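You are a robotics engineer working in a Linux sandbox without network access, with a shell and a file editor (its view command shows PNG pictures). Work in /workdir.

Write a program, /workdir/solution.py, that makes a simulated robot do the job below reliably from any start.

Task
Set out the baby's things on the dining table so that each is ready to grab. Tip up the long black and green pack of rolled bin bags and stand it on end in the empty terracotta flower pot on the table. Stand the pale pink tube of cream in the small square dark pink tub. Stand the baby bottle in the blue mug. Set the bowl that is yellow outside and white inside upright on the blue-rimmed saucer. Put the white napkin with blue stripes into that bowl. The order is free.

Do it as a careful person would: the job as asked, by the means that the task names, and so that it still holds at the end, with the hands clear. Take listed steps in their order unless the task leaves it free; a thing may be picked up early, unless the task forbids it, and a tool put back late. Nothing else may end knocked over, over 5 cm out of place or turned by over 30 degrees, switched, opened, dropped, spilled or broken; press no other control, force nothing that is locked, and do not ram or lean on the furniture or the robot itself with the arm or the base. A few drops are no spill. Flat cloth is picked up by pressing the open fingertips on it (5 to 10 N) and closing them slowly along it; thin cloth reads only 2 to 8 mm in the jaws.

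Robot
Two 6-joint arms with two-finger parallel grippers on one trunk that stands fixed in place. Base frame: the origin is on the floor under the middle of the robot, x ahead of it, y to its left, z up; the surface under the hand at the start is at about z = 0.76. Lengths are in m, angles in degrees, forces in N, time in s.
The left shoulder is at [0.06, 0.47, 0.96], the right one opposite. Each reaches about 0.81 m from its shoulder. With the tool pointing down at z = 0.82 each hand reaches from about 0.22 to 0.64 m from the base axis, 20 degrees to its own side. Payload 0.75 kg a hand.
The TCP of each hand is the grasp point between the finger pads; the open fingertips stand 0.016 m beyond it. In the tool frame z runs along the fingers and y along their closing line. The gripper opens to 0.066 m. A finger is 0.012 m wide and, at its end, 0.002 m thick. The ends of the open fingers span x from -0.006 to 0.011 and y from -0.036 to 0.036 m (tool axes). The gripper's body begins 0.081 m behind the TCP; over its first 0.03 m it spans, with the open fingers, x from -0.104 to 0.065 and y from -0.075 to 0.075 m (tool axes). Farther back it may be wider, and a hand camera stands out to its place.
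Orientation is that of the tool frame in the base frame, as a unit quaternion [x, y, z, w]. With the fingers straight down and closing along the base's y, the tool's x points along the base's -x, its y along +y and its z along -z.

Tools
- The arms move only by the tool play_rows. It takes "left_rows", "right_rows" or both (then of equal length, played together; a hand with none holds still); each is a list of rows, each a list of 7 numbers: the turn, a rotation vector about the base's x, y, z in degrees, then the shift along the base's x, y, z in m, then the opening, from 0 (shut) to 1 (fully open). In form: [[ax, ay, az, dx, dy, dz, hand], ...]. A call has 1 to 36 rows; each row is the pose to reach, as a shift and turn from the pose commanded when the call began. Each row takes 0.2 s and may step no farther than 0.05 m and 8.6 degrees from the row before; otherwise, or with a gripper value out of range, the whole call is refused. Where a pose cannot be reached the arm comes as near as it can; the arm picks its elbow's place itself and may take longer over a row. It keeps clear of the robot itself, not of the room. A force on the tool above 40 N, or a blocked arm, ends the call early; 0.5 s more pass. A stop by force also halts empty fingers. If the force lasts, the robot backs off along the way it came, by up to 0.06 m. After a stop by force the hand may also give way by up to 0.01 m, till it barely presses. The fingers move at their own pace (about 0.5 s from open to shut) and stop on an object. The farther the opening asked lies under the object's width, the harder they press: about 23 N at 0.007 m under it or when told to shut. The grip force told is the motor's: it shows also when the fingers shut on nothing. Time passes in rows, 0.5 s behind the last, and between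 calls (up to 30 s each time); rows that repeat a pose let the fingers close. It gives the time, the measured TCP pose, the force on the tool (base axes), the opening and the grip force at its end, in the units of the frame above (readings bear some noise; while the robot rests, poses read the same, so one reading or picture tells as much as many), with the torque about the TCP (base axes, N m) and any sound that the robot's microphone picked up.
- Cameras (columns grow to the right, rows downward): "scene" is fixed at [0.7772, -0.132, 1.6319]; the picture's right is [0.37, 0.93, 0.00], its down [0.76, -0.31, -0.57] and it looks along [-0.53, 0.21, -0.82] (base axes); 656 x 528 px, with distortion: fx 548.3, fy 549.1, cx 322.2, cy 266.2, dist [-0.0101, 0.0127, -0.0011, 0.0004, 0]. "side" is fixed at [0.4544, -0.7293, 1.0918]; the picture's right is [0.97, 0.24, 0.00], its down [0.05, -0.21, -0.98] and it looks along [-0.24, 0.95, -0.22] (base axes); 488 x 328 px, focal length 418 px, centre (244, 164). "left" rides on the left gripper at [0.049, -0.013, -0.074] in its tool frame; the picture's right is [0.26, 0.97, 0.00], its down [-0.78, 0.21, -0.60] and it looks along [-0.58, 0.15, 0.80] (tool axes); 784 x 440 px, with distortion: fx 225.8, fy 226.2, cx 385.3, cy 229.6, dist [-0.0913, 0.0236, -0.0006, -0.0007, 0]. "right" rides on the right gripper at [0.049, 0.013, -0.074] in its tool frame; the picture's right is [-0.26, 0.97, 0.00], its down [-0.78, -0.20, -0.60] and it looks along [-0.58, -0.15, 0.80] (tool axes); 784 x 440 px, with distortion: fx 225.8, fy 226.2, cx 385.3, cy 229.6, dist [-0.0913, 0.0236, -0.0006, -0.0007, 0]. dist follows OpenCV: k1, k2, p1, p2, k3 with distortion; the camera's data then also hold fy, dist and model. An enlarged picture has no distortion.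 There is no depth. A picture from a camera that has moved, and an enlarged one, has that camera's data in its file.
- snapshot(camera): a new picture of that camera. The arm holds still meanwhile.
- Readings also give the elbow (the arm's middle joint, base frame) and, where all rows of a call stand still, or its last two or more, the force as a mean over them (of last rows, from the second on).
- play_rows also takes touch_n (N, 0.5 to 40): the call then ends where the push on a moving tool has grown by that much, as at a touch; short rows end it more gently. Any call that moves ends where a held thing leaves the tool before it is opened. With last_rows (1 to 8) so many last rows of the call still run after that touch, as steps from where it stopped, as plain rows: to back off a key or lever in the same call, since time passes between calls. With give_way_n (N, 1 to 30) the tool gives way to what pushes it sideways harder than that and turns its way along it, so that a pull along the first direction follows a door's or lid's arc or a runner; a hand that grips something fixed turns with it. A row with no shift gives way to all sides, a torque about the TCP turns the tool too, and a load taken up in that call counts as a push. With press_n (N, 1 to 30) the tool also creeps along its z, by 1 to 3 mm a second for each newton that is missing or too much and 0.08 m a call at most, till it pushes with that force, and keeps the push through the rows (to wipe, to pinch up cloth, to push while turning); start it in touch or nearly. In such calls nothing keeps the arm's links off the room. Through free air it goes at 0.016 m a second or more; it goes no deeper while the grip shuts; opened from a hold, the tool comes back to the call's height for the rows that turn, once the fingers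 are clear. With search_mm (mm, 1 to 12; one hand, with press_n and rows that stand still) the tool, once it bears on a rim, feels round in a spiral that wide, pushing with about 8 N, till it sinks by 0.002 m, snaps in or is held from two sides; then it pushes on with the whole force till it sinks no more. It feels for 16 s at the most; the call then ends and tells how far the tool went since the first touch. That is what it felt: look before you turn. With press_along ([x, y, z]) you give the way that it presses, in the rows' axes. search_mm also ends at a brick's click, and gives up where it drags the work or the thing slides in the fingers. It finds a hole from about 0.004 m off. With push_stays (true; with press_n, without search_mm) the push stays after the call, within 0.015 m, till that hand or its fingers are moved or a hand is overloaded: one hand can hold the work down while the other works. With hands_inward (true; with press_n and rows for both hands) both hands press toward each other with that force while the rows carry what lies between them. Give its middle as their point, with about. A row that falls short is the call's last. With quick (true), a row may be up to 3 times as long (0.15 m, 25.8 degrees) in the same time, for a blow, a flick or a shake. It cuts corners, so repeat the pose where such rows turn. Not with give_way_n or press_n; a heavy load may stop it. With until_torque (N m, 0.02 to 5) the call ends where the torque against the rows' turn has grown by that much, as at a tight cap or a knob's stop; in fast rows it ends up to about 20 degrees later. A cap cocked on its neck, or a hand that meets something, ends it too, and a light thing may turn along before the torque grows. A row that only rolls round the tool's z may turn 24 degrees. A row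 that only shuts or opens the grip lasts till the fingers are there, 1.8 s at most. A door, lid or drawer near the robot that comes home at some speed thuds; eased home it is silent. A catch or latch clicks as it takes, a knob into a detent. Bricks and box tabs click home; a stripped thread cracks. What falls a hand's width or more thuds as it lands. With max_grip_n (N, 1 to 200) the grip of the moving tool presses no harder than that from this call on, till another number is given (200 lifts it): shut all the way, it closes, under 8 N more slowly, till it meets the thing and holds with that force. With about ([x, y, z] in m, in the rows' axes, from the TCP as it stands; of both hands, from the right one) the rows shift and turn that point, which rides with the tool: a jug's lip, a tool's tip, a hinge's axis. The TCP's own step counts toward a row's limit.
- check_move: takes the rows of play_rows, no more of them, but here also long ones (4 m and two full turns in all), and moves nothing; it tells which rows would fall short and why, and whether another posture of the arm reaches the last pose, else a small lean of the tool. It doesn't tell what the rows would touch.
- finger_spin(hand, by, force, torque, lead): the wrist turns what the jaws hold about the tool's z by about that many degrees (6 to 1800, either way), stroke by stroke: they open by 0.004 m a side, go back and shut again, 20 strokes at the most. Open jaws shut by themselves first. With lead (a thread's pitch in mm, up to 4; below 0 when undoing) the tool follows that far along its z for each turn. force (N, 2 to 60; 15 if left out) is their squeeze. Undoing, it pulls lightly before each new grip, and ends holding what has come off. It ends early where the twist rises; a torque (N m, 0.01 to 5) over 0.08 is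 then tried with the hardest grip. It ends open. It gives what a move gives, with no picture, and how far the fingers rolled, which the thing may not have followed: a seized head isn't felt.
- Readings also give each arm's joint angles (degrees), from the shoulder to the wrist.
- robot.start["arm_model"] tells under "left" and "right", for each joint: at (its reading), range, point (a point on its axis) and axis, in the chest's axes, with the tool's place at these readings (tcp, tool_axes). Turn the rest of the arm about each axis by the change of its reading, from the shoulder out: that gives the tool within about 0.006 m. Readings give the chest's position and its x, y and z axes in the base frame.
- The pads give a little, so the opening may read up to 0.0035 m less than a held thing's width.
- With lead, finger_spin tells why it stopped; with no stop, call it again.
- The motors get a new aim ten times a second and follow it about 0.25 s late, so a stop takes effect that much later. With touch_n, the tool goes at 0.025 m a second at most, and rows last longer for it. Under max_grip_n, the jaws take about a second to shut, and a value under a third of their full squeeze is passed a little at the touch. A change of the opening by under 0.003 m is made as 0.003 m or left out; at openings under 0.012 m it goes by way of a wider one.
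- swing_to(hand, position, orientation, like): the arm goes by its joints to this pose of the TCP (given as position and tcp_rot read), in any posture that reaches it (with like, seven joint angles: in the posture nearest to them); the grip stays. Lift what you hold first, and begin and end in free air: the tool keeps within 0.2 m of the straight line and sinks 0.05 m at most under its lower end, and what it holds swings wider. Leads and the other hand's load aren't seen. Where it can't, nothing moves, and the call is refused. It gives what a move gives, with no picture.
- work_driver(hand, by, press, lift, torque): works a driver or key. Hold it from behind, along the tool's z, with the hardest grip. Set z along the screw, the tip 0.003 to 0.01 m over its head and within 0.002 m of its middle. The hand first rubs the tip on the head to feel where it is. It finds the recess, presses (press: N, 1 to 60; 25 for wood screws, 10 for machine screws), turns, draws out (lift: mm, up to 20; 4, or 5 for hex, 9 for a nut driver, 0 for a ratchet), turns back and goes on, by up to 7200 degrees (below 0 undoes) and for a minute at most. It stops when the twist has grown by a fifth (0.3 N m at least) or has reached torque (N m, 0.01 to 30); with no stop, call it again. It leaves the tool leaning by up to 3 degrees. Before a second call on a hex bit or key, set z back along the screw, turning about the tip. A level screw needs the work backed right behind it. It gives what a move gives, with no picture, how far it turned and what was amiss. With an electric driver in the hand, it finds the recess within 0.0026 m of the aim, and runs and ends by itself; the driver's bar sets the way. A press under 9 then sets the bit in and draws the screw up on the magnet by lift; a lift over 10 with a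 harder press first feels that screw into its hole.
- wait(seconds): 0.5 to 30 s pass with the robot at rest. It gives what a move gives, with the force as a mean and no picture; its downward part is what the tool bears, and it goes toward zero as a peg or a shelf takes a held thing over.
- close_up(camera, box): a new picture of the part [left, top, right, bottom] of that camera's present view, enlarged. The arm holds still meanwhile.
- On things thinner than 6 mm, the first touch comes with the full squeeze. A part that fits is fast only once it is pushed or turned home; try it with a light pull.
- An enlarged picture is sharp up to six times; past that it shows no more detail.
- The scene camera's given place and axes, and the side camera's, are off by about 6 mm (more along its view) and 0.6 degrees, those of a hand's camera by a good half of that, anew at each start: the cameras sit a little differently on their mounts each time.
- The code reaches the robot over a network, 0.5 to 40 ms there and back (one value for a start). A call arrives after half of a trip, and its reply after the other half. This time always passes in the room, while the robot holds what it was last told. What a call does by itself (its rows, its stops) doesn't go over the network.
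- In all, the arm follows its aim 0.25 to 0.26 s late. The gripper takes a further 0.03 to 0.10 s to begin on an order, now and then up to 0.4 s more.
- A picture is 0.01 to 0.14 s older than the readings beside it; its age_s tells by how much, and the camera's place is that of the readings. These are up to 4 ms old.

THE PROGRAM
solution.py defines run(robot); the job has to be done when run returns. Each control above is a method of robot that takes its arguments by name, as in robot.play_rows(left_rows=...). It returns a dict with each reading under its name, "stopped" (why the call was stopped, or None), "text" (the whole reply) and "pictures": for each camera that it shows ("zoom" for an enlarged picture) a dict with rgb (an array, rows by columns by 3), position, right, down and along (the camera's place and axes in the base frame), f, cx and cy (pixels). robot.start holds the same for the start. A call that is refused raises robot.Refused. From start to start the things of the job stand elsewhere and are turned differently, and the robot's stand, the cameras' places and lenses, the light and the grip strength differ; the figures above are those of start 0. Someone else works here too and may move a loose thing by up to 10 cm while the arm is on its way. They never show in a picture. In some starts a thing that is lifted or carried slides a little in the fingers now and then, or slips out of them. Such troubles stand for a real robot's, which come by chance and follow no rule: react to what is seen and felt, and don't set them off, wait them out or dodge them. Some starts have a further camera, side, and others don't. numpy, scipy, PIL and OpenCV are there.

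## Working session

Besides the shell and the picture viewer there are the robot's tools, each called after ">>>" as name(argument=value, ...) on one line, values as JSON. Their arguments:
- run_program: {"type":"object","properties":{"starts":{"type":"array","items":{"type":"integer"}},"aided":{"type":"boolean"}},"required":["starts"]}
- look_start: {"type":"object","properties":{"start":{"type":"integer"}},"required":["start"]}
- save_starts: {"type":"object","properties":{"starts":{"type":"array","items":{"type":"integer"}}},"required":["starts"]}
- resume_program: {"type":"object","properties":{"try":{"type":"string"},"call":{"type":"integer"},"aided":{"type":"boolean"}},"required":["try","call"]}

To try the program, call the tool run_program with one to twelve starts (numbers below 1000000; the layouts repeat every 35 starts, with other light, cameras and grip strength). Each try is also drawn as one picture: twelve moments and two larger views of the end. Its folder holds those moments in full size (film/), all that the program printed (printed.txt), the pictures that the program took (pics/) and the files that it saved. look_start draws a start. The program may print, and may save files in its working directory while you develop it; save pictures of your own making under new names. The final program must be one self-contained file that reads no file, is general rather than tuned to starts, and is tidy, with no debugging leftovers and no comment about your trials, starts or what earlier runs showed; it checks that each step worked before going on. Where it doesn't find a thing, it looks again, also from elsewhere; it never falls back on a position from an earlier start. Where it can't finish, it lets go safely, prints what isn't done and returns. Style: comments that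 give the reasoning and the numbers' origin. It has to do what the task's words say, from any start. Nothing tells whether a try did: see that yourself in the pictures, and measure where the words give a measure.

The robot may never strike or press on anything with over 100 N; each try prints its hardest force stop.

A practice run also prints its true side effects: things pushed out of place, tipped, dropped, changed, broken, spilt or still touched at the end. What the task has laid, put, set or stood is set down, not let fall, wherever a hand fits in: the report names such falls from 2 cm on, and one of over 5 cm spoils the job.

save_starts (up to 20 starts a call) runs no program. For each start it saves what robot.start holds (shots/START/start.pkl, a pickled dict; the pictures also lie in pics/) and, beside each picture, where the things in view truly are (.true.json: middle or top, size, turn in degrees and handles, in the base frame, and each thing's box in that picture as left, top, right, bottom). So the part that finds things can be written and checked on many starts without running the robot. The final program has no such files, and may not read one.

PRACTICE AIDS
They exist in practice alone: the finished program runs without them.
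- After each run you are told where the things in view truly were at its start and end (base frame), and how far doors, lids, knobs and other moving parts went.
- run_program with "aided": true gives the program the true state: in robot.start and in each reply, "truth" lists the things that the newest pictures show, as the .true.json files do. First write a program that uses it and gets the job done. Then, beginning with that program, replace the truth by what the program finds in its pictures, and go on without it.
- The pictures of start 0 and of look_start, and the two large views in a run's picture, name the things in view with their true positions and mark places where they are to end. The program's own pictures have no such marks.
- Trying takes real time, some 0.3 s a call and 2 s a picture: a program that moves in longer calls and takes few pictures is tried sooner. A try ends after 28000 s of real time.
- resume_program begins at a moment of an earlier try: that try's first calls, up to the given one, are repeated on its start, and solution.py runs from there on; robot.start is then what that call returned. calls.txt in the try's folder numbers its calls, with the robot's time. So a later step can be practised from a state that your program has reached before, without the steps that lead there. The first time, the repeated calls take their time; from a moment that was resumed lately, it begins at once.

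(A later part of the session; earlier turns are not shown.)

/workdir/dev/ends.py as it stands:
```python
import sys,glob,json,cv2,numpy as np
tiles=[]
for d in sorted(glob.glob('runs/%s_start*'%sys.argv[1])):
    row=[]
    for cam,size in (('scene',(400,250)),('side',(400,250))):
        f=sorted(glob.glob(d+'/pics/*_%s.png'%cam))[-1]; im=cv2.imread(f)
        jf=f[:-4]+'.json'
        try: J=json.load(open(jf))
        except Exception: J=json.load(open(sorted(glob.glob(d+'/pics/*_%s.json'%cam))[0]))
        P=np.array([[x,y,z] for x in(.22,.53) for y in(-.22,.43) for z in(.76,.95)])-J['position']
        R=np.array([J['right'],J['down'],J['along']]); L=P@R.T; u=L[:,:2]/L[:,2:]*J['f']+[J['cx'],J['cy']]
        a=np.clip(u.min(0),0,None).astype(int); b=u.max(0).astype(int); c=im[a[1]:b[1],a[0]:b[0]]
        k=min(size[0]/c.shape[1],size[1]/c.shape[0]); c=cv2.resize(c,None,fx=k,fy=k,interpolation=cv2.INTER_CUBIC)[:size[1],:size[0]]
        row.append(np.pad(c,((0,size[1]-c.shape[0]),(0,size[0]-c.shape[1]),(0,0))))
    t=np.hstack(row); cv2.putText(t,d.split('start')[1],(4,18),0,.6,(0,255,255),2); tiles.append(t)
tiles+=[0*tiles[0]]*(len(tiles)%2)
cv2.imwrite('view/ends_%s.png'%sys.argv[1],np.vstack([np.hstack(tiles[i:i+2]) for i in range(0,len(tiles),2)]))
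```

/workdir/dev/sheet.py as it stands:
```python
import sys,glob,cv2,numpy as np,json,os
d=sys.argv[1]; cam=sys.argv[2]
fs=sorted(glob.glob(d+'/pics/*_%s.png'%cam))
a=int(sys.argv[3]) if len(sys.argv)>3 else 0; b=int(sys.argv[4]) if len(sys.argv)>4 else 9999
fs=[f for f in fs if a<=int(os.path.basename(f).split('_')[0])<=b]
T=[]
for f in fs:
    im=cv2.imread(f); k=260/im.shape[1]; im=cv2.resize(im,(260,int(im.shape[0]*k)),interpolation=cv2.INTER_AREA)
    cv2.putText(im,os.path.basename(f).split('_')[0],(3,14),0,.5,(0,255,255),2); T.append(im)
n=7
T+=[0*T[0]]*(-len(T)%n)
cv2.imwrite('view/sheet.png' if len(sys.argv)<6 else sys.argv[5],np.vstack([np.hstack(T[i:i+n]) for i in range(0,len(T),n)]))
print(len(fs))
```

View /workdir/view/r1.png

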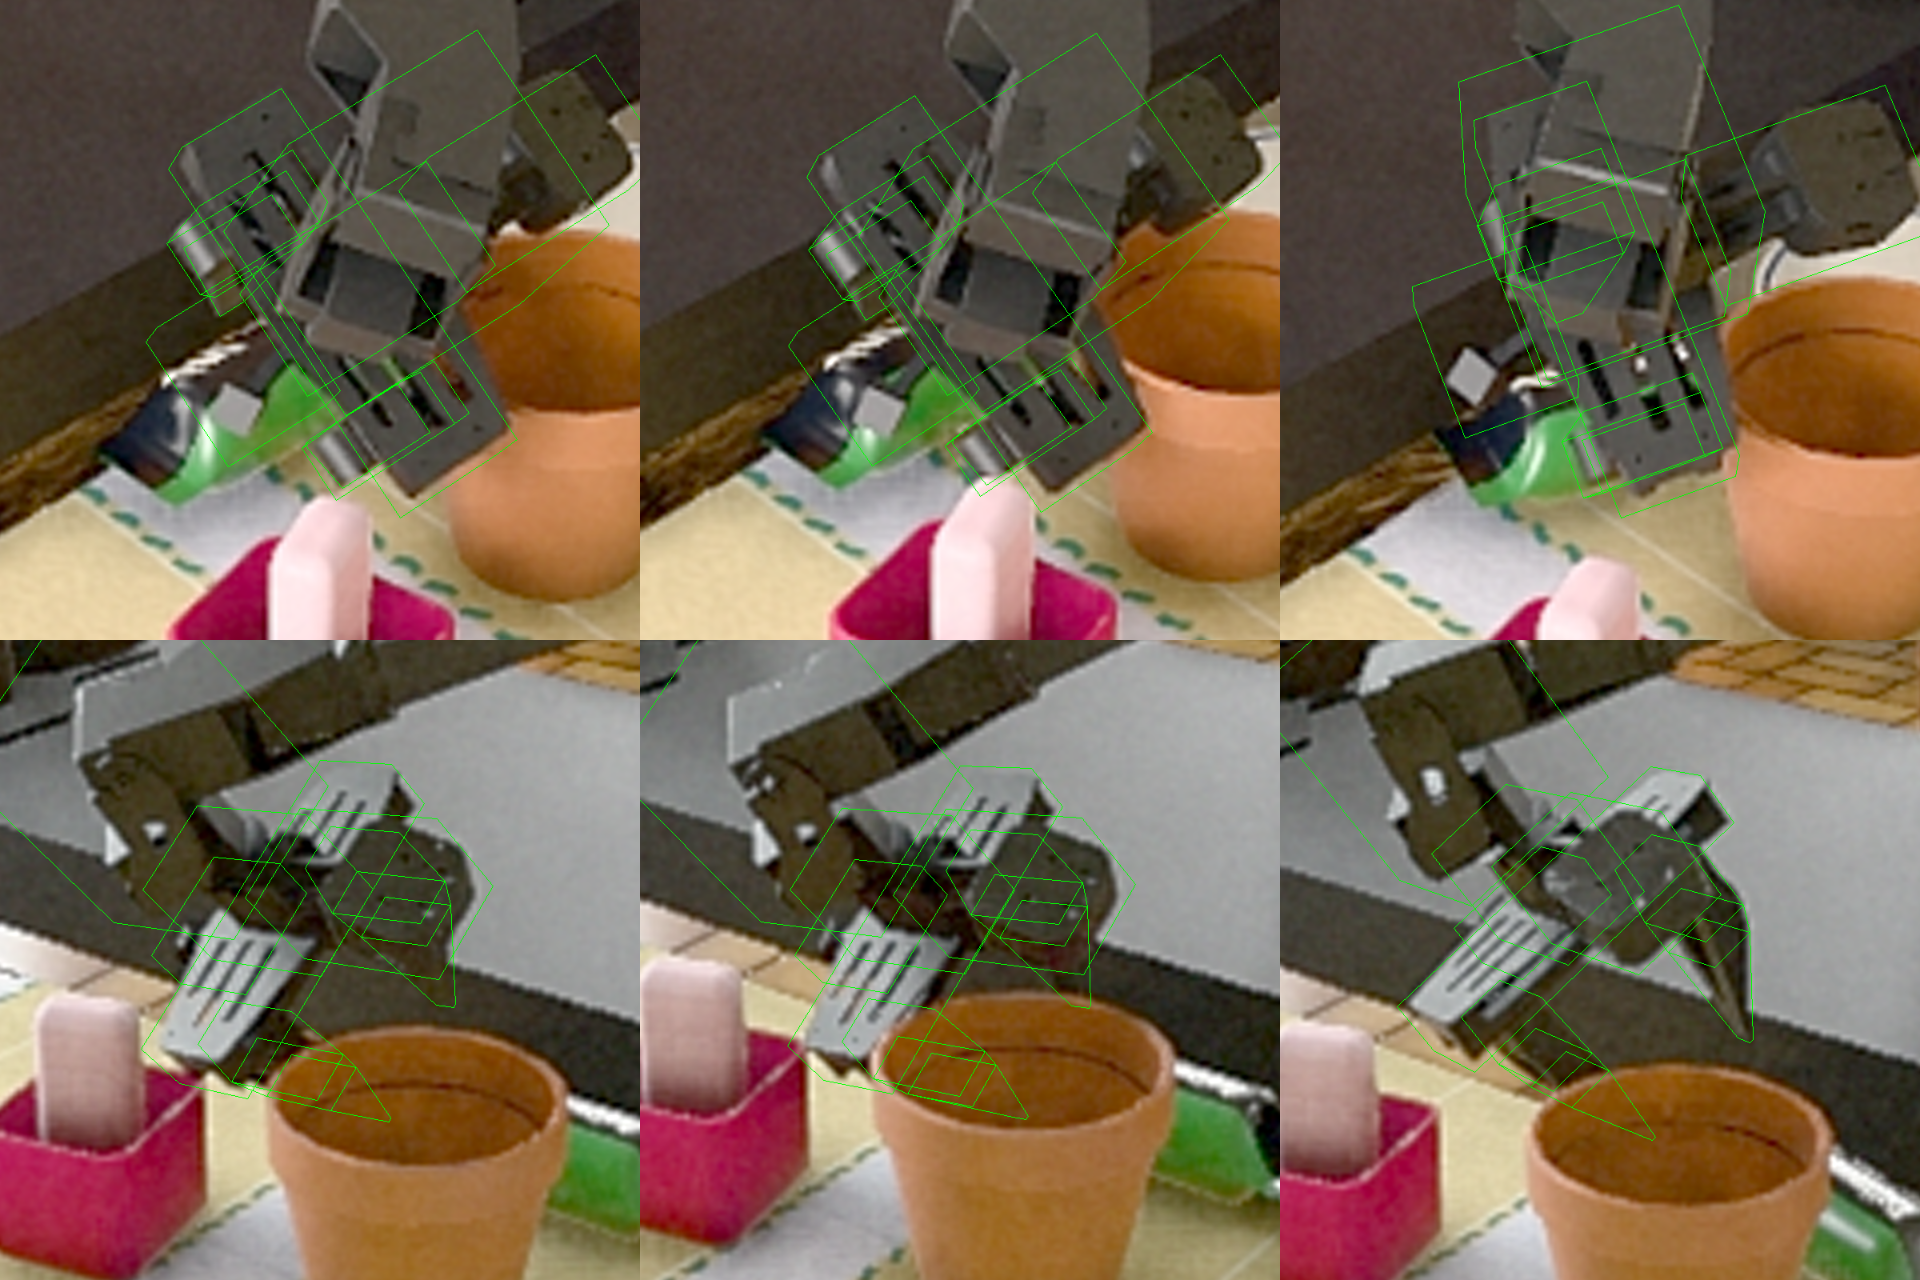

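>>> run_program(starts=[175,177,178,179,149,150,151,152,153,154,155,156])

```text
start 175: the program ran to its end; ended at 359 s after 249 calls; force stops 0; side effects: none; picture: runs/043_start175/film.png
truly, at the start (base frame, m): roll of bin bags middle [0.229, 0.16, 0.786], turned -90.0 degrees; flower pot top [0.37, 0.16, 0.767], turned -90.0 degrees; hand cream tube middle [0.323, -0.073, 0.815], turned -96.0 degrees; pink caddy top [0.323, 0.027, 0.764], turned 118.0 degrees; baby bottle middle [0.28, -0.149, 0.842], turned 12.0 degrees; tea mug top [0.41, -0.138, 0.765], turned 89.0 degrees; breakfast bowl middle [0.536, 0.071, 0.793], turned -9.0 degrees; saucer middle [0.27, 0.35, 0.769], turned -90.0 degrees; napkin middle [0.431, 0.421, 0.762], its own corners [[0.347, 0.47, 0.76], [0.347, 0.47, 0.761], [0.346, 0.469, 0.761], [0.347, 0.47, 0.761]], 28% lying open; sponge caddy middle [0.323, 0.027, 0.792], turned 118.0 degrees; tea mug middle [0.41, -0.124, 0.805], turned 89.0 degrees; flower pot middle [0.37, 0.16, 0.814], turned -90.0 degrees; tissue middle [0.375, 0.545, 0.837], its own corners [[0.286, 0.588, 0.828], [0.296, 0.481, 0.837], [0.465, 0.503, 0.828], [0.455, 0.608, 0.836]], 84% lying open; charm magnet middle [0.34, 0.694, 1.023], turned 0.0 degrees; tissue box middle [0.375, 0.545, 0.794], turned -90.0 degrees; charm magnet middle [0.42, 0.694, 1.017], turned 0.0 degrees
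truly, at the end (base frame, m): roll of bin bags middle [0.348, 0.154, 0.86], turned 22.0 degrees; flower pot top [0.37, 0.16, 0.767], turned -90.0 degrees; hand cream tube middle [0.324, 0.025, 0.819], turned -84.0 degrees; pink caddy top [0.323, 0.027, 0.764], turned 118.0 degrees; baby bottle middle [0.41, -0.138, 0.854], turned -11.0 degrees; tea mug top [0.41, -0.138, 0.765], turned 88.0 degrees; breakfast bowl middle [0.272, 0.352, 0.8], turned -63.0 degrees; saucer middle [0.27, 0.35, 0.769], turned -90.0 degrees; napkin middle [0.263, 0.353, 0.789], its own corners [[0.258, 0.386, 0.784], [0.241, 0.353, 0.778], [0.228, 0.365, 0.794], [0.218, 0.325, 0.83]], 11% lying open; flower pot middle [0.37, 0.16, 0.814], turned -90.0 degrees; charm magnet middle [0.22, 0.694, 1.023], turned 0.0 degrees; tissue middle [0.375, 0.545, 0.837], its own corners [[0.286, 0.588, 0.828], [0.296, 0.481, 0.837], [0.465, 0.503, 0.828], [0.455, 0.608, 0.836]], 84% lying open; charm magnet middle [0.275, 0.694, 1.042], turned 0.0 degrees; tissue box middle [0.375, 0.545, 0.794], turned -90.0 degrees; tea mug middle [0.41, -0.124, 0.805], turned 88.0 degrees; charm magnet middle [0.34, 0.694, 1.023], turned 0.0 degrees
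Trouble: the napkin is not in the fingers
All five things are set out.

start 177: the program ran to its end; ended at 397 s after 259 calls; force stops 0; side effects: none; picture: runs/043_start177/film.png
truly, at the start (base frame, m): roll of bin bags middle [0.229, 0.16, 0.786], turned -90.0 degrees; flower pot top [0.371, 0.17, 0.767], turned 72.0 degrees; hand cream tube middle [0.282, -0.05, 0.815], turned 119.0 degrees; pink caddy top [0.34, 0.04, 0.764], turned 96.0 degrees; baby bottle middle [0.24, -0.163, 0.842], turned -86.0 degrees; tea mug top [0.472, -0.078, 0.765], turned -133.0 degrees; breakfast bowl middle [0.551, 0.143, 0.793], turned -58.0 degrees; saucer middle [0.27, 0.35, 0.769], turned -90.0 degrees; napkin middle [0.431, 0.421, 0.762], its own corners [[0.347, 0.47, 0.76], [0.347, 0.47, 0.761], [0.346, 0.469, 0.761], [0.347, 0.47, 0.761]], 28% lying open; sponge caddy middle [0.34, 0.04, 0.792], turned 96.0 degrees; tea mug middle [0.462, -0.089, 0.805], turned -133.0 degrees; flower pot middle [0.371, 0.17, 0.814], turned 72.0 degrees; tissue middle [0.375, 0.545, 0.837], its own corners [[0.286, 0.588, 0.828], [0.296, 0.481, 0.837], [0.465, 0.503, 0.828], [0.455, 0.608, 0.836]], 84% lying open; charm magnet middle [0.42, 0.694, 1.017], turned 0.0 degrees; charm magnet middle [0.34, 0.694, 1.023], turned 0.0 degrees; charm magnet middle [0.51, 0.694, 1.076], turned 0.0 degrees
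truly, at the end (base frame, m): roll of bin bags middle [0.387, 0.186, 0.861], turned -128.0 degrees; flower pot top [0.372, 0.169, 0.767], turned 73.0 degrees; hand cream tube middle [0.343, 0.038, 0.819], turned 124.0 degrees; pink caddy top [0.34, 0.04, 0.764], turned 96.0 degrees; baby bottle middle [0.474, -0.075, 0.854], turned -93.0 degrees; tea mug top [0.473, -0.078, 0.765], turned -133.0 degrees; breakfast bowl middle [0.272, 0.352, 0.8], turned -133.0 degrees; saucer middle [0.27, 0.35, 0.769], turned -90.0 degrees; napkin middle [0.264, 0.347, 0.793], its own corners [[0.274, 0.383, 0.782], [0.285, 0.378, 0.774], [0.243, 0.381, 0.833], [0.313, 0.387, 0.809]], 11% lying open; flower pot middle [0.372, 0.169, 0.814], turned 73.0 degrees; tissue middle [0.375, 0.545, 0.837], its own corners [[0.286, 0.588, 0.828], [0.296, 0.481, 0.837], [0.465, 0.503, 0.828], [0.455, 0.608, 0.836]], 84% lying open; charm magnet middle [0.22, 0.694, 1.023], turned 0.0 degrees; charm magnet middle [0.275, 0.694, 1.042], turned 0.0 degrees; tissue box middle [0.375, 0.545, 0.794], turned -90.0 degrees; charm magnet middle [0.34, 0.694, 1.023], turned 0.0 degrees; sponge caddy middle [0.34, 0.04, 0.792], turned 96.0 degrees
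Trouble: the napkin is not in the fingers
All five things are set out.

start 178: the program ran to its end; ended at 285 s after 213 calls; force stops 0; side effects: none; picture: runs/043_start178/film.png
truly, at the start (base frame, m): roll of bin bags middle [0.279, 0.11, 0.786], turned -90.0 degrees; flower pot top [0.391, 0.092, 0.767], turned 171.0 degrees; hand cream tube middle [0.308, -0.083, 0.815], turned -109.0 degrees; pink caddy top [0.393, -0.047, 0.764], turned 168.0 degrees; baby bottle middle [0.325, -0.153, 0.842], turned 96.0 degrees; tea mug top [0.435, -0.195, 0.765], turned 13.0 degrees; breakfast bowl middle [0.599, 0.048, 0.793], turned 2.0 degrees; saucer middle [0.32, 0.3, 0.769], turned -90.0 degrees; napkin middle [0.481, 0.371, 0.762], its own corners [[0.397, 0.42, 0.76], [0.397, 0.42, 0.761], [0.396, 0.419, 0.761], [0.397, 0.42, 0.761]], 28% lying open; flower pot middle [0.391, 0.092, 0.814], turned 171.0 degrees; sponge caddy middle [0.393, -0.047, 0.792], turned 168.0 degrees; tea mug middle [0.449, -0.192, 0.805], turned 13.0 degrees; tissue middle [0.425, 0.495, 0.837], its own corners [[0.336, 0.538, 0.828], [0.346, 0.431, 0.837], [0.514, 0.453, 0.828], [0.505, 0.558, 0.836]], 84% lying open; tissue box middle [0.425, 0.495, 0.794], turned -90.0 degrees
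truly, at the end (base frame, m): roll of bin bags middle [0.368, 0.089, 0.86], turned 2.0 degrees; flower pot top [0.391, 0.092, 0.767], turned 171.0 degrees; hand cream tube middle [0.395, -0.045, 0.819], turned -2.0 degrees; pink caddy top [0.393, -0.047, 0.764], turned 168.0 degrees; baby bottle middle [0.434, -0.194, 0.854], turned 63.0 degrees; tea mug top [0.435, -0.195, 0.765], turned 13.0 degrees; breakfast bowl middle [0.32, 0.3, 0.8], turned -137.0 degrees; saucer middle [0.32, 0.3, 0.769], turned -90.0 degrees; napkin middle [0.328, 0.31, 0.792], its own corners [[0.334, 0.352, 0.805], [0.354, 0.325, 0.794], [0.325, 0.346, 0.828], [0.318, 0.347, 0.842]], 12% lying open; charm magnet middle [0.27, 0.644, 1.023], turned 0.0 degrees; charm magnet middle [0.325, 0.644, 1.042], turned 0.0 degrees; tissue middle [0.425, 0.495, 0.837], its own corners [[0.336, 0.538, 0.828], [0.346, 0.431, 0.837], [0.514, 0.453, 0.828], [0.505, 0.558, 0.836]], 84% lying open; tea mug middle [0.449, -0.192, 0.805], turned 13.0 degrees; charm magnet middle [0.39, 0.644, 1.023], turned 0.0 degrees; flower pot middle [0.391, 0.092, 0.814], turned 171.0 degrees; tea towel middle [0.288, 0.706, 1.124], its own corners [[0.189, 0.643, 1.121], [0.196, 0.643, 1.123], [0.194, 0.645, 1.123], [0.193, 0.656, 1.126]], 27% lying open
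All five things are set out.

start 179: the program ran to its end; ended at 359 s after 245 calls; force stops 0; side effects: none; picture: runs/043_start179/film.png
truly, at the start (base frame, m): roll of bin bags middle [0.235, 0.157, 0.786], turned 83.0 degrees; flower pot top [0.359, 0.153, 0.767], turned -4.0 degrees; hand cream tube middle [0.244, -0.031, 0.815], turned 154.0 degrees; pink caddy top [0.351, 0.026, 0.764], turned 78.0 degrees; baby bottle middle [0.232, -0.119, 0.842], turned -29.0 degrees; tea mug top [0.374, -0.118, 0.765], turned 79.0 degrees; breakfast bowl middle [0.527, 0.147, 0.793], turned -22.0 degrees; saucer middle [0.263, 0.365, 0.769], turned -80.0 degrees; napkin middle [0.431, 0.421, 0.762], its own corners [[0.347, 0.47, 0.76], [0.347, 0.47, 0.761], [0.346, 0.469, 0.761], [0.347, 0.47, 0.761]], 28% lying open; tea mug middle [0.377, -0.104, 0.805], turned 79.0 degrees; sponge caddy middle [0.351, 0.026, 0.792], turned 78.0 degrees; flower pot middle [0.359, 0.153, 0.814], turned -4.0 degrees; tissue middle [0.375, 0.545, 0.837], its own corners [[0.286, 0.588, 0.828], [0.296, 0.481, 0.837], [0.464, 0.503, 0.828], [0.454, 0.608, 0.836]], 84% lying open
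truly, at the end (base frame, m): roll of bin bags middle [0.372, 0.172, 0.861], turned 57.0 degrees; hand cream tube middle [0.35, 0.027, 0.819], turned 156.0 degrees; baby bottle middle [0.374, -0.118, 0.854], turned -57.0 degrees; tea mug top [0.374, -0.118, 0.765], turned 78.0 degrees; breakfast bowl middle [0.262, 0.366, 0.8], turned -109.0 degrees; saucer middle [0.263, 0.365, 0.769], turned -80.0 degrees; napkin middle [0.261, 0.363, 0.788], its own corners [[0.275, 0.395, 0.774], [0.294, 0.364, 0.781], [0.248, 0.384, 0.778], [0.281, 0.421, 0.824]], 12% lying open; flower pot middle [0.358, 0.154, 0.814], turned -5.0 degrees; tissue middle [0.375, 0.545, 0.837], its own corners [[0.286, 0.588, 0.828], [0.296, 0.481, 0.837], [0.464, 0.503, 0.828], [0.454, 0.608, 0.836]], 84% lying open; charm magnet middle [0.22, 0.694, 1.023], turned 0.0 degrees; charm magnet middle [0.275, 0.694, 1.042], turned 0.0 degrees; tissue box middle [0.375, 0.545, 0.794], turned -90.0 degrees; tea mug middle [0.377, -0.104, 0.805], turned 78.0 degrees; charm magnet middle [0.34, 0.694, 1.023], turned 0.0 degrees; tea towel middle [0.238, 0.756, 1.124], its own corners [[0.139, 0.693, 1.121], [0.146, 0.693, 1.123], [0.144, 0.695, 1.123], [0.143, 0.706, 1.126]], 27% lying open; sponge caddy middle [0.351, 0.026, 0.792], turned 78.0 degrees
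All five things are set out.

start 149: the program ran to its end; ended at 271 s after 200 calls; force stops 0; side effects: none; picture: runs/043_start149/film.png
truly, at the start (base frame, m): roll of bin bags middle [0.279, 0.16, 0.786], turned -90.0 degrees; flower pot top [0.502, 0.204, 0.767], turned -67.0 degrees; hand cream tube middle [0.343, 0.108, 0.815], turned -178.0 degrees; pink caddy top [0.405, 0.007, 0.764], turned -70.0 degrees; baby bottle middle [0.329, -0.112, 0.842], turned 116.0 degrees; tea mug top [0.419, -0.149, 0.765], turned 91.0 degrees; breakfast bowl middle [0.553, -0.066, 0.793], turned -6.0 degrees; saucer middle [0.314, 0.356, 0.769], turned -89.0 degrees; napkin middle [0.481, 0.421, 0.762], its own corners [[0.397, 0.47, 0.76], [0.397, 0.47, 0.761], [0.396, 0.469, 0.761], [0.397, 0.47, 0.761]], 28% lying open; tea mug middle [0.419, -0.135, 0.805], turned 91.0 degrees; sponge caddy middle [0.405, 0.007, 0.792], turned -70.0 degrees; flower pot middle [0.502, 0.204, 0.814], turned -67.0 degrees; tissue middle [0.425, 0.545, 0.837], its own corners [[0.336, 0.588, 0.828], [0.346, 0.481, 0.837], [0.514, 0.503, 0.828], [0.504, 0.608, 0.836]], 84% lying open; tissue box middle [0.425, 0.545, 0.794], turned -90.0 degrees; charm magnet middle [0.325, 0.694, 1.042], turned 0.0 degrees; charm magnet middle [0.27, 0.694, 1.023], turned 0.0 degrees
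truly, at the end (base frame, m): roll of bin bags middle [0.515, 0.187, 0.861], turned -59.0 degrees; flower pot top [0.502, 0.204, 0.767], turned -67.0 degrees; hand cream tube middle [0.407, 0.008, 0.819], turned 162.0 degrees; pink caddy top [0.405, 0.007, 0.764], turned -70.0 degrees; baby bottle middle [0.419, -0.148, 0.854], turned 117.0 degrees; tea mug top [0.419, -0.149, 0.765], turned 90.0 degrees; breakfast bowl middle [0.316, 0.355, 0.8], turned -117.0 degrees; saucer middle [0.314, 0.356, 0.769], turned -89.0 degrees; napkin middle [0.324, 0.361, 0.796], its own corners [[0.369, 0.389, 0.842], [0.344, 0.399, 0.808], [0.355, 0.397, 0.835], [0.341, 0.387, 0.846]], 12% lying open; charm magnet middle [0.27, 0.694, 1.023], turned 0.0 degrees; tea mug middle [0.419, -0.134, 0.805], turned 90.0 degrees; charm magnet middle [0.325, 0.694, 1.042], turned 0.0 degrees; tissue middle [0.425, 0.545, 0.837], its own corners [[0.336, 0.588, 0.828], [0.346, 0.481, 0.837], [0.514, 0.503, 0.828], [0.504, 0.608, 0.836]], 84% lying open; flower pot middle [0.502, 0.204, 0.814], turned -67.0 degrees; tissue box middle [0.425, 0.545, 0.794], turned -90.0 degrees; charm magnet middle [0.39, 0.694, 1.023], turned 0.0 degrees
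All five things are set out.

start 150: the program ran to its end; ended at 361 s after 233 calls; force stops 0; side effects: none; picture: runs/043_start150/film.png
truly, at the start (base frame, m): roll of bin bags middle [0.229, 0.16, 0.786], turned -90.0 degrees; flower pot top [0.37, 0.16, 0.767], turned -90.0 degrees; hand cream tube middle [0.238, 0.03, 0.815], turned -178.0 degrees; pink caddy top [0.356, 0.023, 0.764], turned -136.0 degrees; baby bottle middle [0.235, -0.161, 0.842], turned -163.0 degrees; tea mug top [0.396, -0.137, 0.765], turned 175.0 degrees; breakfast bowl middle [0.564, 0.11, 0.793], turned -168.0 degrees; saucer middle [0.269, 0.376, 0.769], turned -89.0 degrees; napkin middle [0.431, 0.421, 0.762], its own corners [[0.347, 0.47, 0.76], [0.347, 0.47, 0.761], [0.346, 0.469, 0.761], [0.347, 0.47, 0.761]], 28% lying open; sponge caddy middle [0.356, 0.023, 0.792], turned -136.0 degrees; tea mug middle [0.382, -0.136, 0.805], turned 175.0 degrees; flower pot middle [0.37, 0.16, 0.814], turned -90.0 degrees
truly, at the end (base frame, m): roll of bin bags middle [0.356, 0.141, 0.86], turned -124.0 degrees; hand cream tube middle [0.358, 0.023, 0.819], turned -156.0 degrees; pink caddy top [0.356, 0.023, 0.764], turned -136.0 degrees; baby bottle middle [0.397, -0.135, 0.854], turned 159.0 degrees; tea mug top [0.396, -0.137, 0.765], turned 175.0 degrees; breakfast bowl middle [0.27, 0.376, 0.8], turned 96.0 degrees; saucer middle [0.269, 0.376, 0.769], turned -89.0 degrees; napkin middle [0.271, 0.382, 0.789], its own corners [[0.304, 0.407, 0.794], [0.281, 0.393, 0.774], [0.297, 0.411, 0.8], [0.261, 0.423, 0.795]], 10% lying open; flower pot middle [0.37, 0.16, 0.814], turned -90.0 degrees; tissue middle [0.375, 0.545, 0.837], its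 own corners [[0.286, 0.588, 0.828], [0.296, 0.481, 0.837], [0.464, 0.503, 0.828], [0.454, 0.608, 0.836]], 84% lying open; charm magnet middle [0.22, 0.694, 1.023], turned 0.0 degrees; tea mug middle [0.382, -0.136, 0.805], turned 175.0 degrees; charm magnet middle [0.275, 0.694, 1.042], turned 0.0 degrees; tissue box middle [0.375, 0.545, 0.794], turned -90.0 degrees; charm magnet middle [0.34, 0.694, 1.023], turned 0.0 degrees; sponge caddy middle [0.356, 0.023, 0.792], turned -136.0 degrees
All five things are set out.

start 151: the program ran to its end; ended at 269 s after 204 calls; force stops 0; side effects: none; picture: runs/043_start151/film.png
truly, at the start (base frame, m): roll of bin bags middle [0.312, 0.146, 0.786], turned 86.0 degrees; flower pot top [0.42, 0.16, 0.767], turned -90.0 degrees; hand cream tube middle [0.304, -0.052, 0.815], turned 32.0 degrees; pink caddy top [0.411, 0.024, 0.764], turned 74.0 degrees; baby bottle middle [0.289, -0.167, 0.842], turned 67.0 degrees; tea mug top [0.436, -0.143, 0.765], turned 88.0 degrees; breakfast bowl middle [0.601, 0.137, 0.793], turned -97.0 degrees; saucer middle [0.305, 0.39, 0.769], turned 174.0 degrees; napkin middle [0.481, 0.421, 0.762], its own corners [[0.397, 0.47, 0.76], [0.397, 0.47, 0.761], [0.396, 0.469, 0.761], [0.397, 0.47, 0.761]], 28% lying open; tea mug middle [0.436, -0.129, 0.805], turned 88.0 degrees; sponge caddy middle [0.411, 0.024, 0.792], turned 74.0 degrees; flower pot middle [0.42, 0.16, 0.814], turned -90.0 degrees
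truly, at the end (base frame, m): roll of bin bags middle [0.431, 0.14, 0.861], turned 110.0 degrees; flower pot top [0.42, 0.16, 0.767], turned -91.0 degrees; hand cream tube middle [0.412, 0.024, 0.819], turned 34.0 degrees; pink caddy top [0.411, 0.024, 0.764], turned 74.0 degrees; baby bottle middle [0.441, -0.139, 0.854], turned 46.0 degrees; tea mug top [0.436, -0.143, 0.765], turned 89.0 degrees; breakfast bowl middle [0.305, 0.389, 0.8], turned -174.0 degrees; saucer middle [0.305, 0.39, 0.769], turned 174.0 degrees; napkin middle [0.305, 0.394, 0.794], its own corners [[0.281, 0.394, 0.774], [0.329, 0.42, 0.787], [0.31, 0.441, 0.803], [0.266, 0.437, 0.835]], 12% lying open; flower pot middle [0.42, 0.16, 0.814], turned -91.0 degrees; charm magnet middle [0.27, 0.694, 1.023], turned 0.0 degrees; charm magnet middle [0.325, 0.694, 1.042], turned 0.0 degrees; tissue middle [0.425, 0.545, 0.837], its own corners [[0.336, 0.588, 0.828], [0.346, 0.481, 0.837], [0.515, 0.503, 0.828], [0.505, 0.608, 0.836]], 84% lying open; tea mug middle [0.437, -0.129, 0.805], turned 89.0 degrees; tissue box middle [0.425, 0.545, 0.794], turned -90.0 degrees; charm magnet middle [0.39, 0.694, 1.023], turned 0.0 degrees
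All five things are set out.

start 152: the program ran to its end; ended at 390 s after 262 calls; force stops 0; side effects: none; picture: runs/043_start152/film.png
truly, at the start (base frame, m): roll of bin bags middle [0.279, 0.16, 0.786], turned -90.0 degrees; flower pot top [0.401, 0.15, 0.767], turned -4.0 degrees; hand cream tube middle [0.296, -0.04, 0.815], turned -24.0 degrees; pink caddy top [0.424, 0.025, 0.764], turned -83.0 degrees; baby bottle middle [0.287, -0.15, 0.842], turned -61.0 degrees; tea mug top [0.418, -0.142, 0.765], turned 154.0 degrees; breakfast bowl middle [0.591, 0.056, 0.793], turned -99.0 degrees; saucer middle [0.316, 0.385, 0.769], turned 4.0 degrees; napkin middle [0.481, 0.421, 0.762], its own corners [[0.397, 0.47, 0.76], [0.397, 0.47, 0.761], [0.396, 0.469, 0.761], [0.397, 0.47, 0.761]], 28% lying open; tea mug middle [0.405, -0.136, 0.805], turned 154.0 degrees; sponge caddy middle [0.424, 0.025, 0.792], turned -83.0 degrees; flower pot middle [0.401, 0.15, 0.814], turned -4.0 degrees; tissue middle [0.425, 0.545, 0.837], its own corners [[0.336, 0.588, 0.828], [0.346, 0.481, 0.837], [0.514, 0.503, 0.828], [0.504, 0.608, 0.836]], 84% lying open; tissue box middle [0.425, 0.545, 0.794], turned -90.0 degrees; pompom toy middle [0.634, 0.441, 0.79]; charm magnet middle [0.325, 0.694, 1.042], turned 0.0 degrees
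truly, at the end (base frame, m): roll of bin bags middle [0.377, 0.149, 0.859], turned 9.0 degrees; hand cream tube middle [0.426, 0.028, 0.819], turned 27.0 degrees; baby bottle middle [0.42, -0.141, 0.854], turned -81.0 degrees; tea mug top [0.418, -0.142, 0.765], turned 154.0 degrees; breakfast bowl middle [0.309, 0.381, 0.8], turned 98.0 degrees; saucer middle [0.316, 0.385, 0.769], turned 4.0 degrees; napkin middle [0.31, 0.381, 0.786], its own corners [[0.28, 0.421, 0.796], [0.31, 0.413, 0.774], [0.254, 0.395, 0.822], [0.301, 0.432, 0.798]], 11% lying open; charm magnet middle [0.27, 0.694, 1.023], turned 0.0 degrees; flower pot middle [0.4, 0.151, 0.814], turned -2.0 degrees; charm magnet middle [0.325, 0.694, 1.042], turned 0.0 degrees; tea mug middle [0.405, -0.136, 0.805], turned 154.0 degrees; tissue middle [0.425, 0.545, 0.837], its own corners [[0.336, 0.588, 0.828], [0.346, 0.481, 0.837], [0.514, 0.503, 0.828], [0.504, 0.608, 0.836]], 84% lying open; charm magnet middle [0.39, 0.694, 1.023], turned 0.0 degrees; tissue box middle [0.425, 0.545, 0.794], turned -90.0 degrees
Trouble: the napkin is not in the fingers
All five things are set out.

start 153: the program ran to its end; ended at 334 s after 221 calls; force stops 0; side effects: none; picture: runs/043_start153/film.png
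truly, at the start (base frame, m): roll of bin bags middle [0.294, 0.086, 0.786], turned 85.0 degrees; flower pot top [0.42, 0.11, 0.767], turned -90.0 degrees; hand cream tube middle [0.31, -0.091, 0.815], turned -114.0 degrees; baby bottle middle [0.323, -0.178, 0.842], turned -40.0 degrees; tea mug top [0.457, -0.166, 0.765], turned 139.0 degrees; breakfast bowl middle [0.596, 0.063, 0.793], turned 173.0 degrees; saucer middle [0.32, 0.3, 0.769], turned -90.0 degrees; napkin middle [0.481, 0.371, 0.762], its own corners [[0.397, 0.42, 0.76], [0.397, 0.42, 0.761], [0.396, 0.419, 0.761], [0.397, 0.42, 0.761]], 28% lying open; tea mug middle [0.446, -0.157, 0.805], turned 139.0 degrees; flower pot middle [0.42, 0.11, 0.814], turned -90.0 degrees; sponge caddy middle [0.461, -0.02, 0.792], turned 99.0 degrees; tissue middle [0.425, 0.495, 0.837], its own corners [[0.336, 0.538, 0.828], [0.346, 0.431, 0.837], [0.514, 0.453, 0.828], [0.504, 0.558, 0.836]], 84% lying open; tissue box middle [0.425, 0.495, 0.794], turned -90.0 degrees; charm magnet middle [0.325, 0.644, 1.042], turned 0.0 degrees; pompom toy middle [0.634, 0.391, 0.79]; charm magnet middle [0.39, 0.644, 1.023], turned 0.0 degrees
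truly, at the end (base frame, m): roll of bin bags middle [0.431, 0.089, 0.861], turned 107.0 degrees; flower pot top [0.422, 0.11, 0.767], turned -93.0 degrees; hand cream tube middle [0.462, -0.019, 0.819], turned -60.0 degrees; baby bottle middle [0.459, -0.164, 0.854], turned -50.0 degrees; tea mug top [0.457, -0.166, 0.765], turned 139.0 degrees; breakfast bowl middle [0.313, 0.295, 0.8], turned 54.0 degrees; saucer middle [0.32, 0.3, 0.769], turned -90.0 degrees; napkin middle [0.317, 0.292, 0.788], its own corners [[0.348, 0.309, 0.785], [0.34, 0.305, 0.775], [0.262, 0.318, 0.82], [0.334, 0.318, 0.779]], 12% lying open; charm magnet middle [0.27, 0.644, 1.023], turned 0.0 degrees; charm magnet middle [0.325, 0.644, 1.042], turned 0.0 degrees; tissue middle [0.425, 0.495, 0.837], its own corners [[0.336, 0.538, 0.828], [0.346, 0.431, 0.837], [0.514, 0.453, 0.828], [0.504, 0.558, 0.836]], 84% lying open; charm magnet middle [0.39, 0.644, 1.023], turned 0.0 degrees; flower pot middle [0.422, 0.11, 0.814], turned -93.0 degrees; tissue box middle [0.425, 0.495, 0.794], turned -90.0 degrees; tea towel middle [0.288, 0.706, 1.124], its own corners [[0.189, 0.643, 1.121], [0.196, 0.643, 1.123], [0.194, 0.645, 1.123], [0.193, 0.656, 1.126]], 27% lying open; tea mug middle [0.446, -0.156, 0.805], turned 139.0 degrees
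All five things are set out.

start 154: the program ran to its end; ended at 278 s after 198 calls; force stops 0; side effects: none; picture: runs/043_start154/film.png
truly, at the start (base frame, m): roll of bin bags middle [0.233, 0.123, 0.786], turned -101.0 degrees; flower pot top [0.452, 0.233, 0.767], turned 23.0 degrees; hand cream tube middle [0.266, -0.035, 0.815], turned -92.0 degrees; pink caddy top [0.365, 0.008, 0.764], turned 74.0 degrees; baby bottle middle [0.285, -0.142, 0.842], turned 101.0 degrees; tea mug top [0.399, -0.143, 0.765], turned 105.0 degrees; breakfast bowl middle [0.527, 0.052, 0.793], turned -109.0 degrees; saucer middle [0.27, 0.35, 0.769], turned -90.0 degrees; napkin middle [0.431, 0.421, 0.762], its own corners [[0.347, 0.47, 0.76], [0.347, 0.47, 0.761], [0.346, 0.469, 0.761], [0.347, 0.47, 0.761]], 28% lying open; sponge caddy middle [0.365, 0.008, 0.792], turned 74.0 degrees; tea mug middle [0.395, -0.129, 0.805], turned 105.0 degrees; flower pot middle [0.452, 0.233, 0.814], turned 23.0 degrees; tissue middle [0.375, 0.545, 0.837], its own corners [[0.286, 0.588, 0.828], [0.296, 0.481, 0.837], [0.465, 0.503, 0.828], [0.455, 0.608, 0.836]], 84% lying open; tissue box middle [0.375, 0.545, 0.794], turned -90.0 degrees; pompom toy middle [0.584, 0.441, 0.79]; charm magnet middle [0.42, 0.694, 1.017], turned 0.0 degrees
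truly, at the end (base frame, m): roll of bin bags middle [0.465, 0.252, 0.861], turned -133.0 degrees; flower pot top [0.453, 0.233, 0.767], turned 24.0 degrees; hand cream tube middle [0.366, 0.006, 0.819], turned -78.0 degrees; pink caddy top [0.365, 0.008, 0.764], turned 74.0 degrees; baby bottle middle [0.4, -0.143, 0.854], turned 79.0 degrees; tea mug top [0.399, -0.143, 0.765], turned 106.0 degrees; breakfast bowl middle [0.272, 0.348, 0.8], turned -15.0 degrees; saucer middle [0.27, 0.35, 0.769], turned -90.0 degrees; napkin middle [0.271, 0.34, 0.793], its own corners [[0.295, 0.368, 0.775], [0.284, 0.378, 0.774], [0.309, 0.376, 0.816], [0.289, 0.347, 0.784]], 12% lying open; charm magnet middle [0.22, 0.694, 1.023], turned 0.0 degrees; tissue middle [0.375, 0.545, 0.837], its own corners [[0.286, 0.588, 0.828], [0.296, 0.481, 0.837], [0.465, 0.503, 0.828], [0.455, 0.608, 0.836]], 84% lying open; charm magnet middle [0.275, 0.694, 1.042], turned 0.0 degrees; flower pot middle [0.453, 0.233, 0.814], turned 24.0 degrees; tea mug middle [0.395, -0.129, 0.805], turned 106.0 degrees; tissue box middle [0.375, 0.545, 0.794], turned -90.0 degrees; charm magnet middle [0.34, 0.694, 1.023], turned 0.0 degrees
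All five things are set out.

start 155: the program ran to its end; ended at 273 s after 211 calls; force stops 0; side effects: none; picture: runs/043_start155/film.png
truly, at the start (base frame, m): roll of bin bags middle [0.238, 0.146, 0.786], turned -99.0 degrees; flower pot top [0.471, 0.209, 0.767], turned 118.0 degrees; hand cream tube middle [0.245, 0.006, 0.815], turned -4.0 degrees; pink caddy top [0.398, 0.037, 0.764], turned -3.0 degrees; baby bottle middle [0.266, -0.099, 0.842], turned -14.0 degrees; tea mug top [0.402, -0.089, 0.765], turned -81.0 degrees; breakfast bowl middle [0.55, 0.038, 0.793], turned 93.0 degrees; saucer middle [0.27, 0.35, 0.769], turned -90.0 degrees; napkin middle [0.431, 0.421, 0.762], its own corners [[0.347, 0.47, 0.76], [0.347, 0.47, 0.761], [0.346, 0.469, 0.761], [0.347, 0.47, 0.761]], 28% lying open; tea mug middle [0.404, -0.103, 0.805], turned -81.0 degrees; flower pot middle [0.471, 0.209, 0.814], turned 118.0 degrees; sponge caddy middle [0.398, 0.037, 0.792], turned -3.0 degrees; tissue middle [0.375, 0.545, 0.837], its own corners [[0.286, 0.588, 0.828], [0.296, 0.481, 0.837], [0.465, 0.503, 0.828], [0.455, 0.608, 0.836]], 84% lying open; tissue box middle [0.375, 0.545, 0.794], turned -90.0 degrees; pompom toy middle [0.584, 0.441, 0.79]; charm magnet middle [0.34, 0.694, 1.023], turned 0.0 degrees
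truly, at the end (base frame, m): roll of bin bags middle [0.45, 0.196, 0.86], turned 33.0 degrees; flower pot top [0.471, 0.209, 0.767], turned 118.0 degrees; hand cream tube middle [0.398, 0.04, 0.819], turned 0.0 degrees; baby bottle middle [0.402, -0.087, 0.854], turned -24.0 degrees; tea mug top [0.402, -0.089, 0.765], turned -81.0 degrees; breakfast bowl middle [0.27, 0.348, 0.8], turned -126.0 degrees; saucer middle [0.27, 0.35, 0.769], turned -90.0 degrees; napkin middle [0.269, 0.356, 0.79], its own corners [[0.293, 0.357, 0.779], [0.268, 0.395, 0.794], [0.252, 0.402, 0.82], [0.278, 0.407, 0.827]], 11% lying open; charm magnet middle [0.22, 0.694, 1.023], turned 0.0 degrees; tissue middle [0.375, 0.545, 0.837], its own corners [[0.286, 0.588, 0.828], [0.296, 0.481, 0.837], [0.465, 0.503, 0.828], [0.455, 0.608, 0.836]], 84% lying open; charm magnet middle [0.275, 0.694, 1.042], turned 0.0 degrees; tissue box middle [0.375, 0.545, 0.794], turned -90.0 degrees; flower pot middle [0.471, 0.209, 0.814], turned 118.0 degrees; charm magnet middle [0.34, 0.694, 1.023], turned 0.0 degrees; tea mug middle [0.404, -0.103, 0.805], turned -81.0 degrees; tea towel middle [0.238, 0.756, 1.124], its own corners [[0.139, 0.693, 1.121], [0.146, 0.693, 1.123], [0.144, 0.695, 1.123], [0.143, 0.706, 1.126]], 27% lying open
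All five things are set out.

start 156: the program ran to its end; ended at 359 s after 274 calls; force stops 2, the hardest at 40 N; side effects: none; picture: runs/043_start156/film.png
truly, at the start (base frame, m): roll of bin bags middle [0.349, 0.106, 0.786], turned 128.0 degrees; hand cream tube middle [0.355, -0.13, 0.815], turned -87.0 degrees; pink caddy top [0.388, -0.053, 0.764], turned 87.0 degrees; baby bottle middle [0.292, -0.084, 0.842], turned -110.0 degrees; tea mug top [0.42, -0.15, 0.765], turned -90.0 degrees; breakfast bowl middle [0.581, -0.054, 0.793], turned 119.0 degrees; saucer middle [0.323, 0.347, 0.769], turned -88.0 degrees; napkin middle [0.481, 0.371, 0.762], its own corners [[0.397, 0.42, 0.76], [0.397, 0.42, 0.761], [0.396, 0.419, 0.761], [0.397, 0.42, 0.761]], 28% lying open; sponge caddy middle [0.388, -0.053, 0.792], turned 87.0 degrees; tea mug middle [0.42, -0.164, 0.805], turned -90.0 degrees; flower pot middle [0.54, 0.133, 0.814], turned -161.0 degrees; tissue middle [0.425, 0.495, 0.837], its own corners [[0.336, 0.538, 0.828], [0.346, 0.431, 0.837], [0.514, 0.453, 0.828], [0.504, 0.558, 0.836]], 84% lying open
truly, at the end (base frame, m): roll of bin bags middle [0.563, 0.134, 0.861], turned 1.0 degrees; flower pot top [0.541, 0.131, 0.767], turned -158.0 degrees; hand cream tube middle [0.388, -0.051, 0.819], turned -162.0 degrees; pink caddy top [0.388, -0.053, 0.764], turned 87.0 degrees; baby bottle middle [0.425, -0.144, 0.854], turned -132.0 degrees; tea mug top [0.42, -0.15, 0.765], turned -90.0 degrees; breakfast bowl middle [0.323, 0.345, 0.8], turned -46.0 degrees; saucer middle [0.323, 0.347, 0.769], turned -88.0 degrees; napkin middle [0.323, 0.351, 0.793], its own corners [[0.317, 0.373, 0.78], [0.361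, 0.369, 0.794], [0.299, 0.391, 0.846], [0.305, 0.388, 0.842]], 12% lying open; charm magnet middle [0.27, 0.644, 1.023], turned 0.0 degrees; charm magnet middle [0.325, 0.644, 1.042], turned 0.0 degrees; tissue middle [0.425, 0.495, 0.837], its own corners [[0.336, 0.538, 0.828], [0.346, 0.431, 0.837], [0.514, 0.453, 0.828], [0.504, 0.558, 0.836]], 84% lying open; charm magnet middle [0.39, 0.644, 1.023], turned 0.0 degrees; tea towel middle [0.288, 0.706, 1.124], its own corners [[0.189, 0.643, 1.121], [0.196, 0.643, 1.123], [0.194, 0.645, 1.123], [0.193, 0.656, 1.126]], 27% lying open; tea mug middle [0.42, -0.164, 0.805], turned -90.0 degrees; tissue box middle [0.425, 0.495, 0.794], turned -90.0 degrees
Trouble: stopped in row 6 (right hand): the held thing left the tool; the commanded pose is now the measured one
Trying again: the bowl would not line up with the saucer
All five things are set out.
```

```bash
cd /workdir && python3 dev/ends.py 043; python3 dev/sheet.py runs/043_start156 side 0 400 view/s156.png; grep -n -i -v "play_rows$\|snapshot$" runs/043_start156/calls.txt | head
```

```text
51
```

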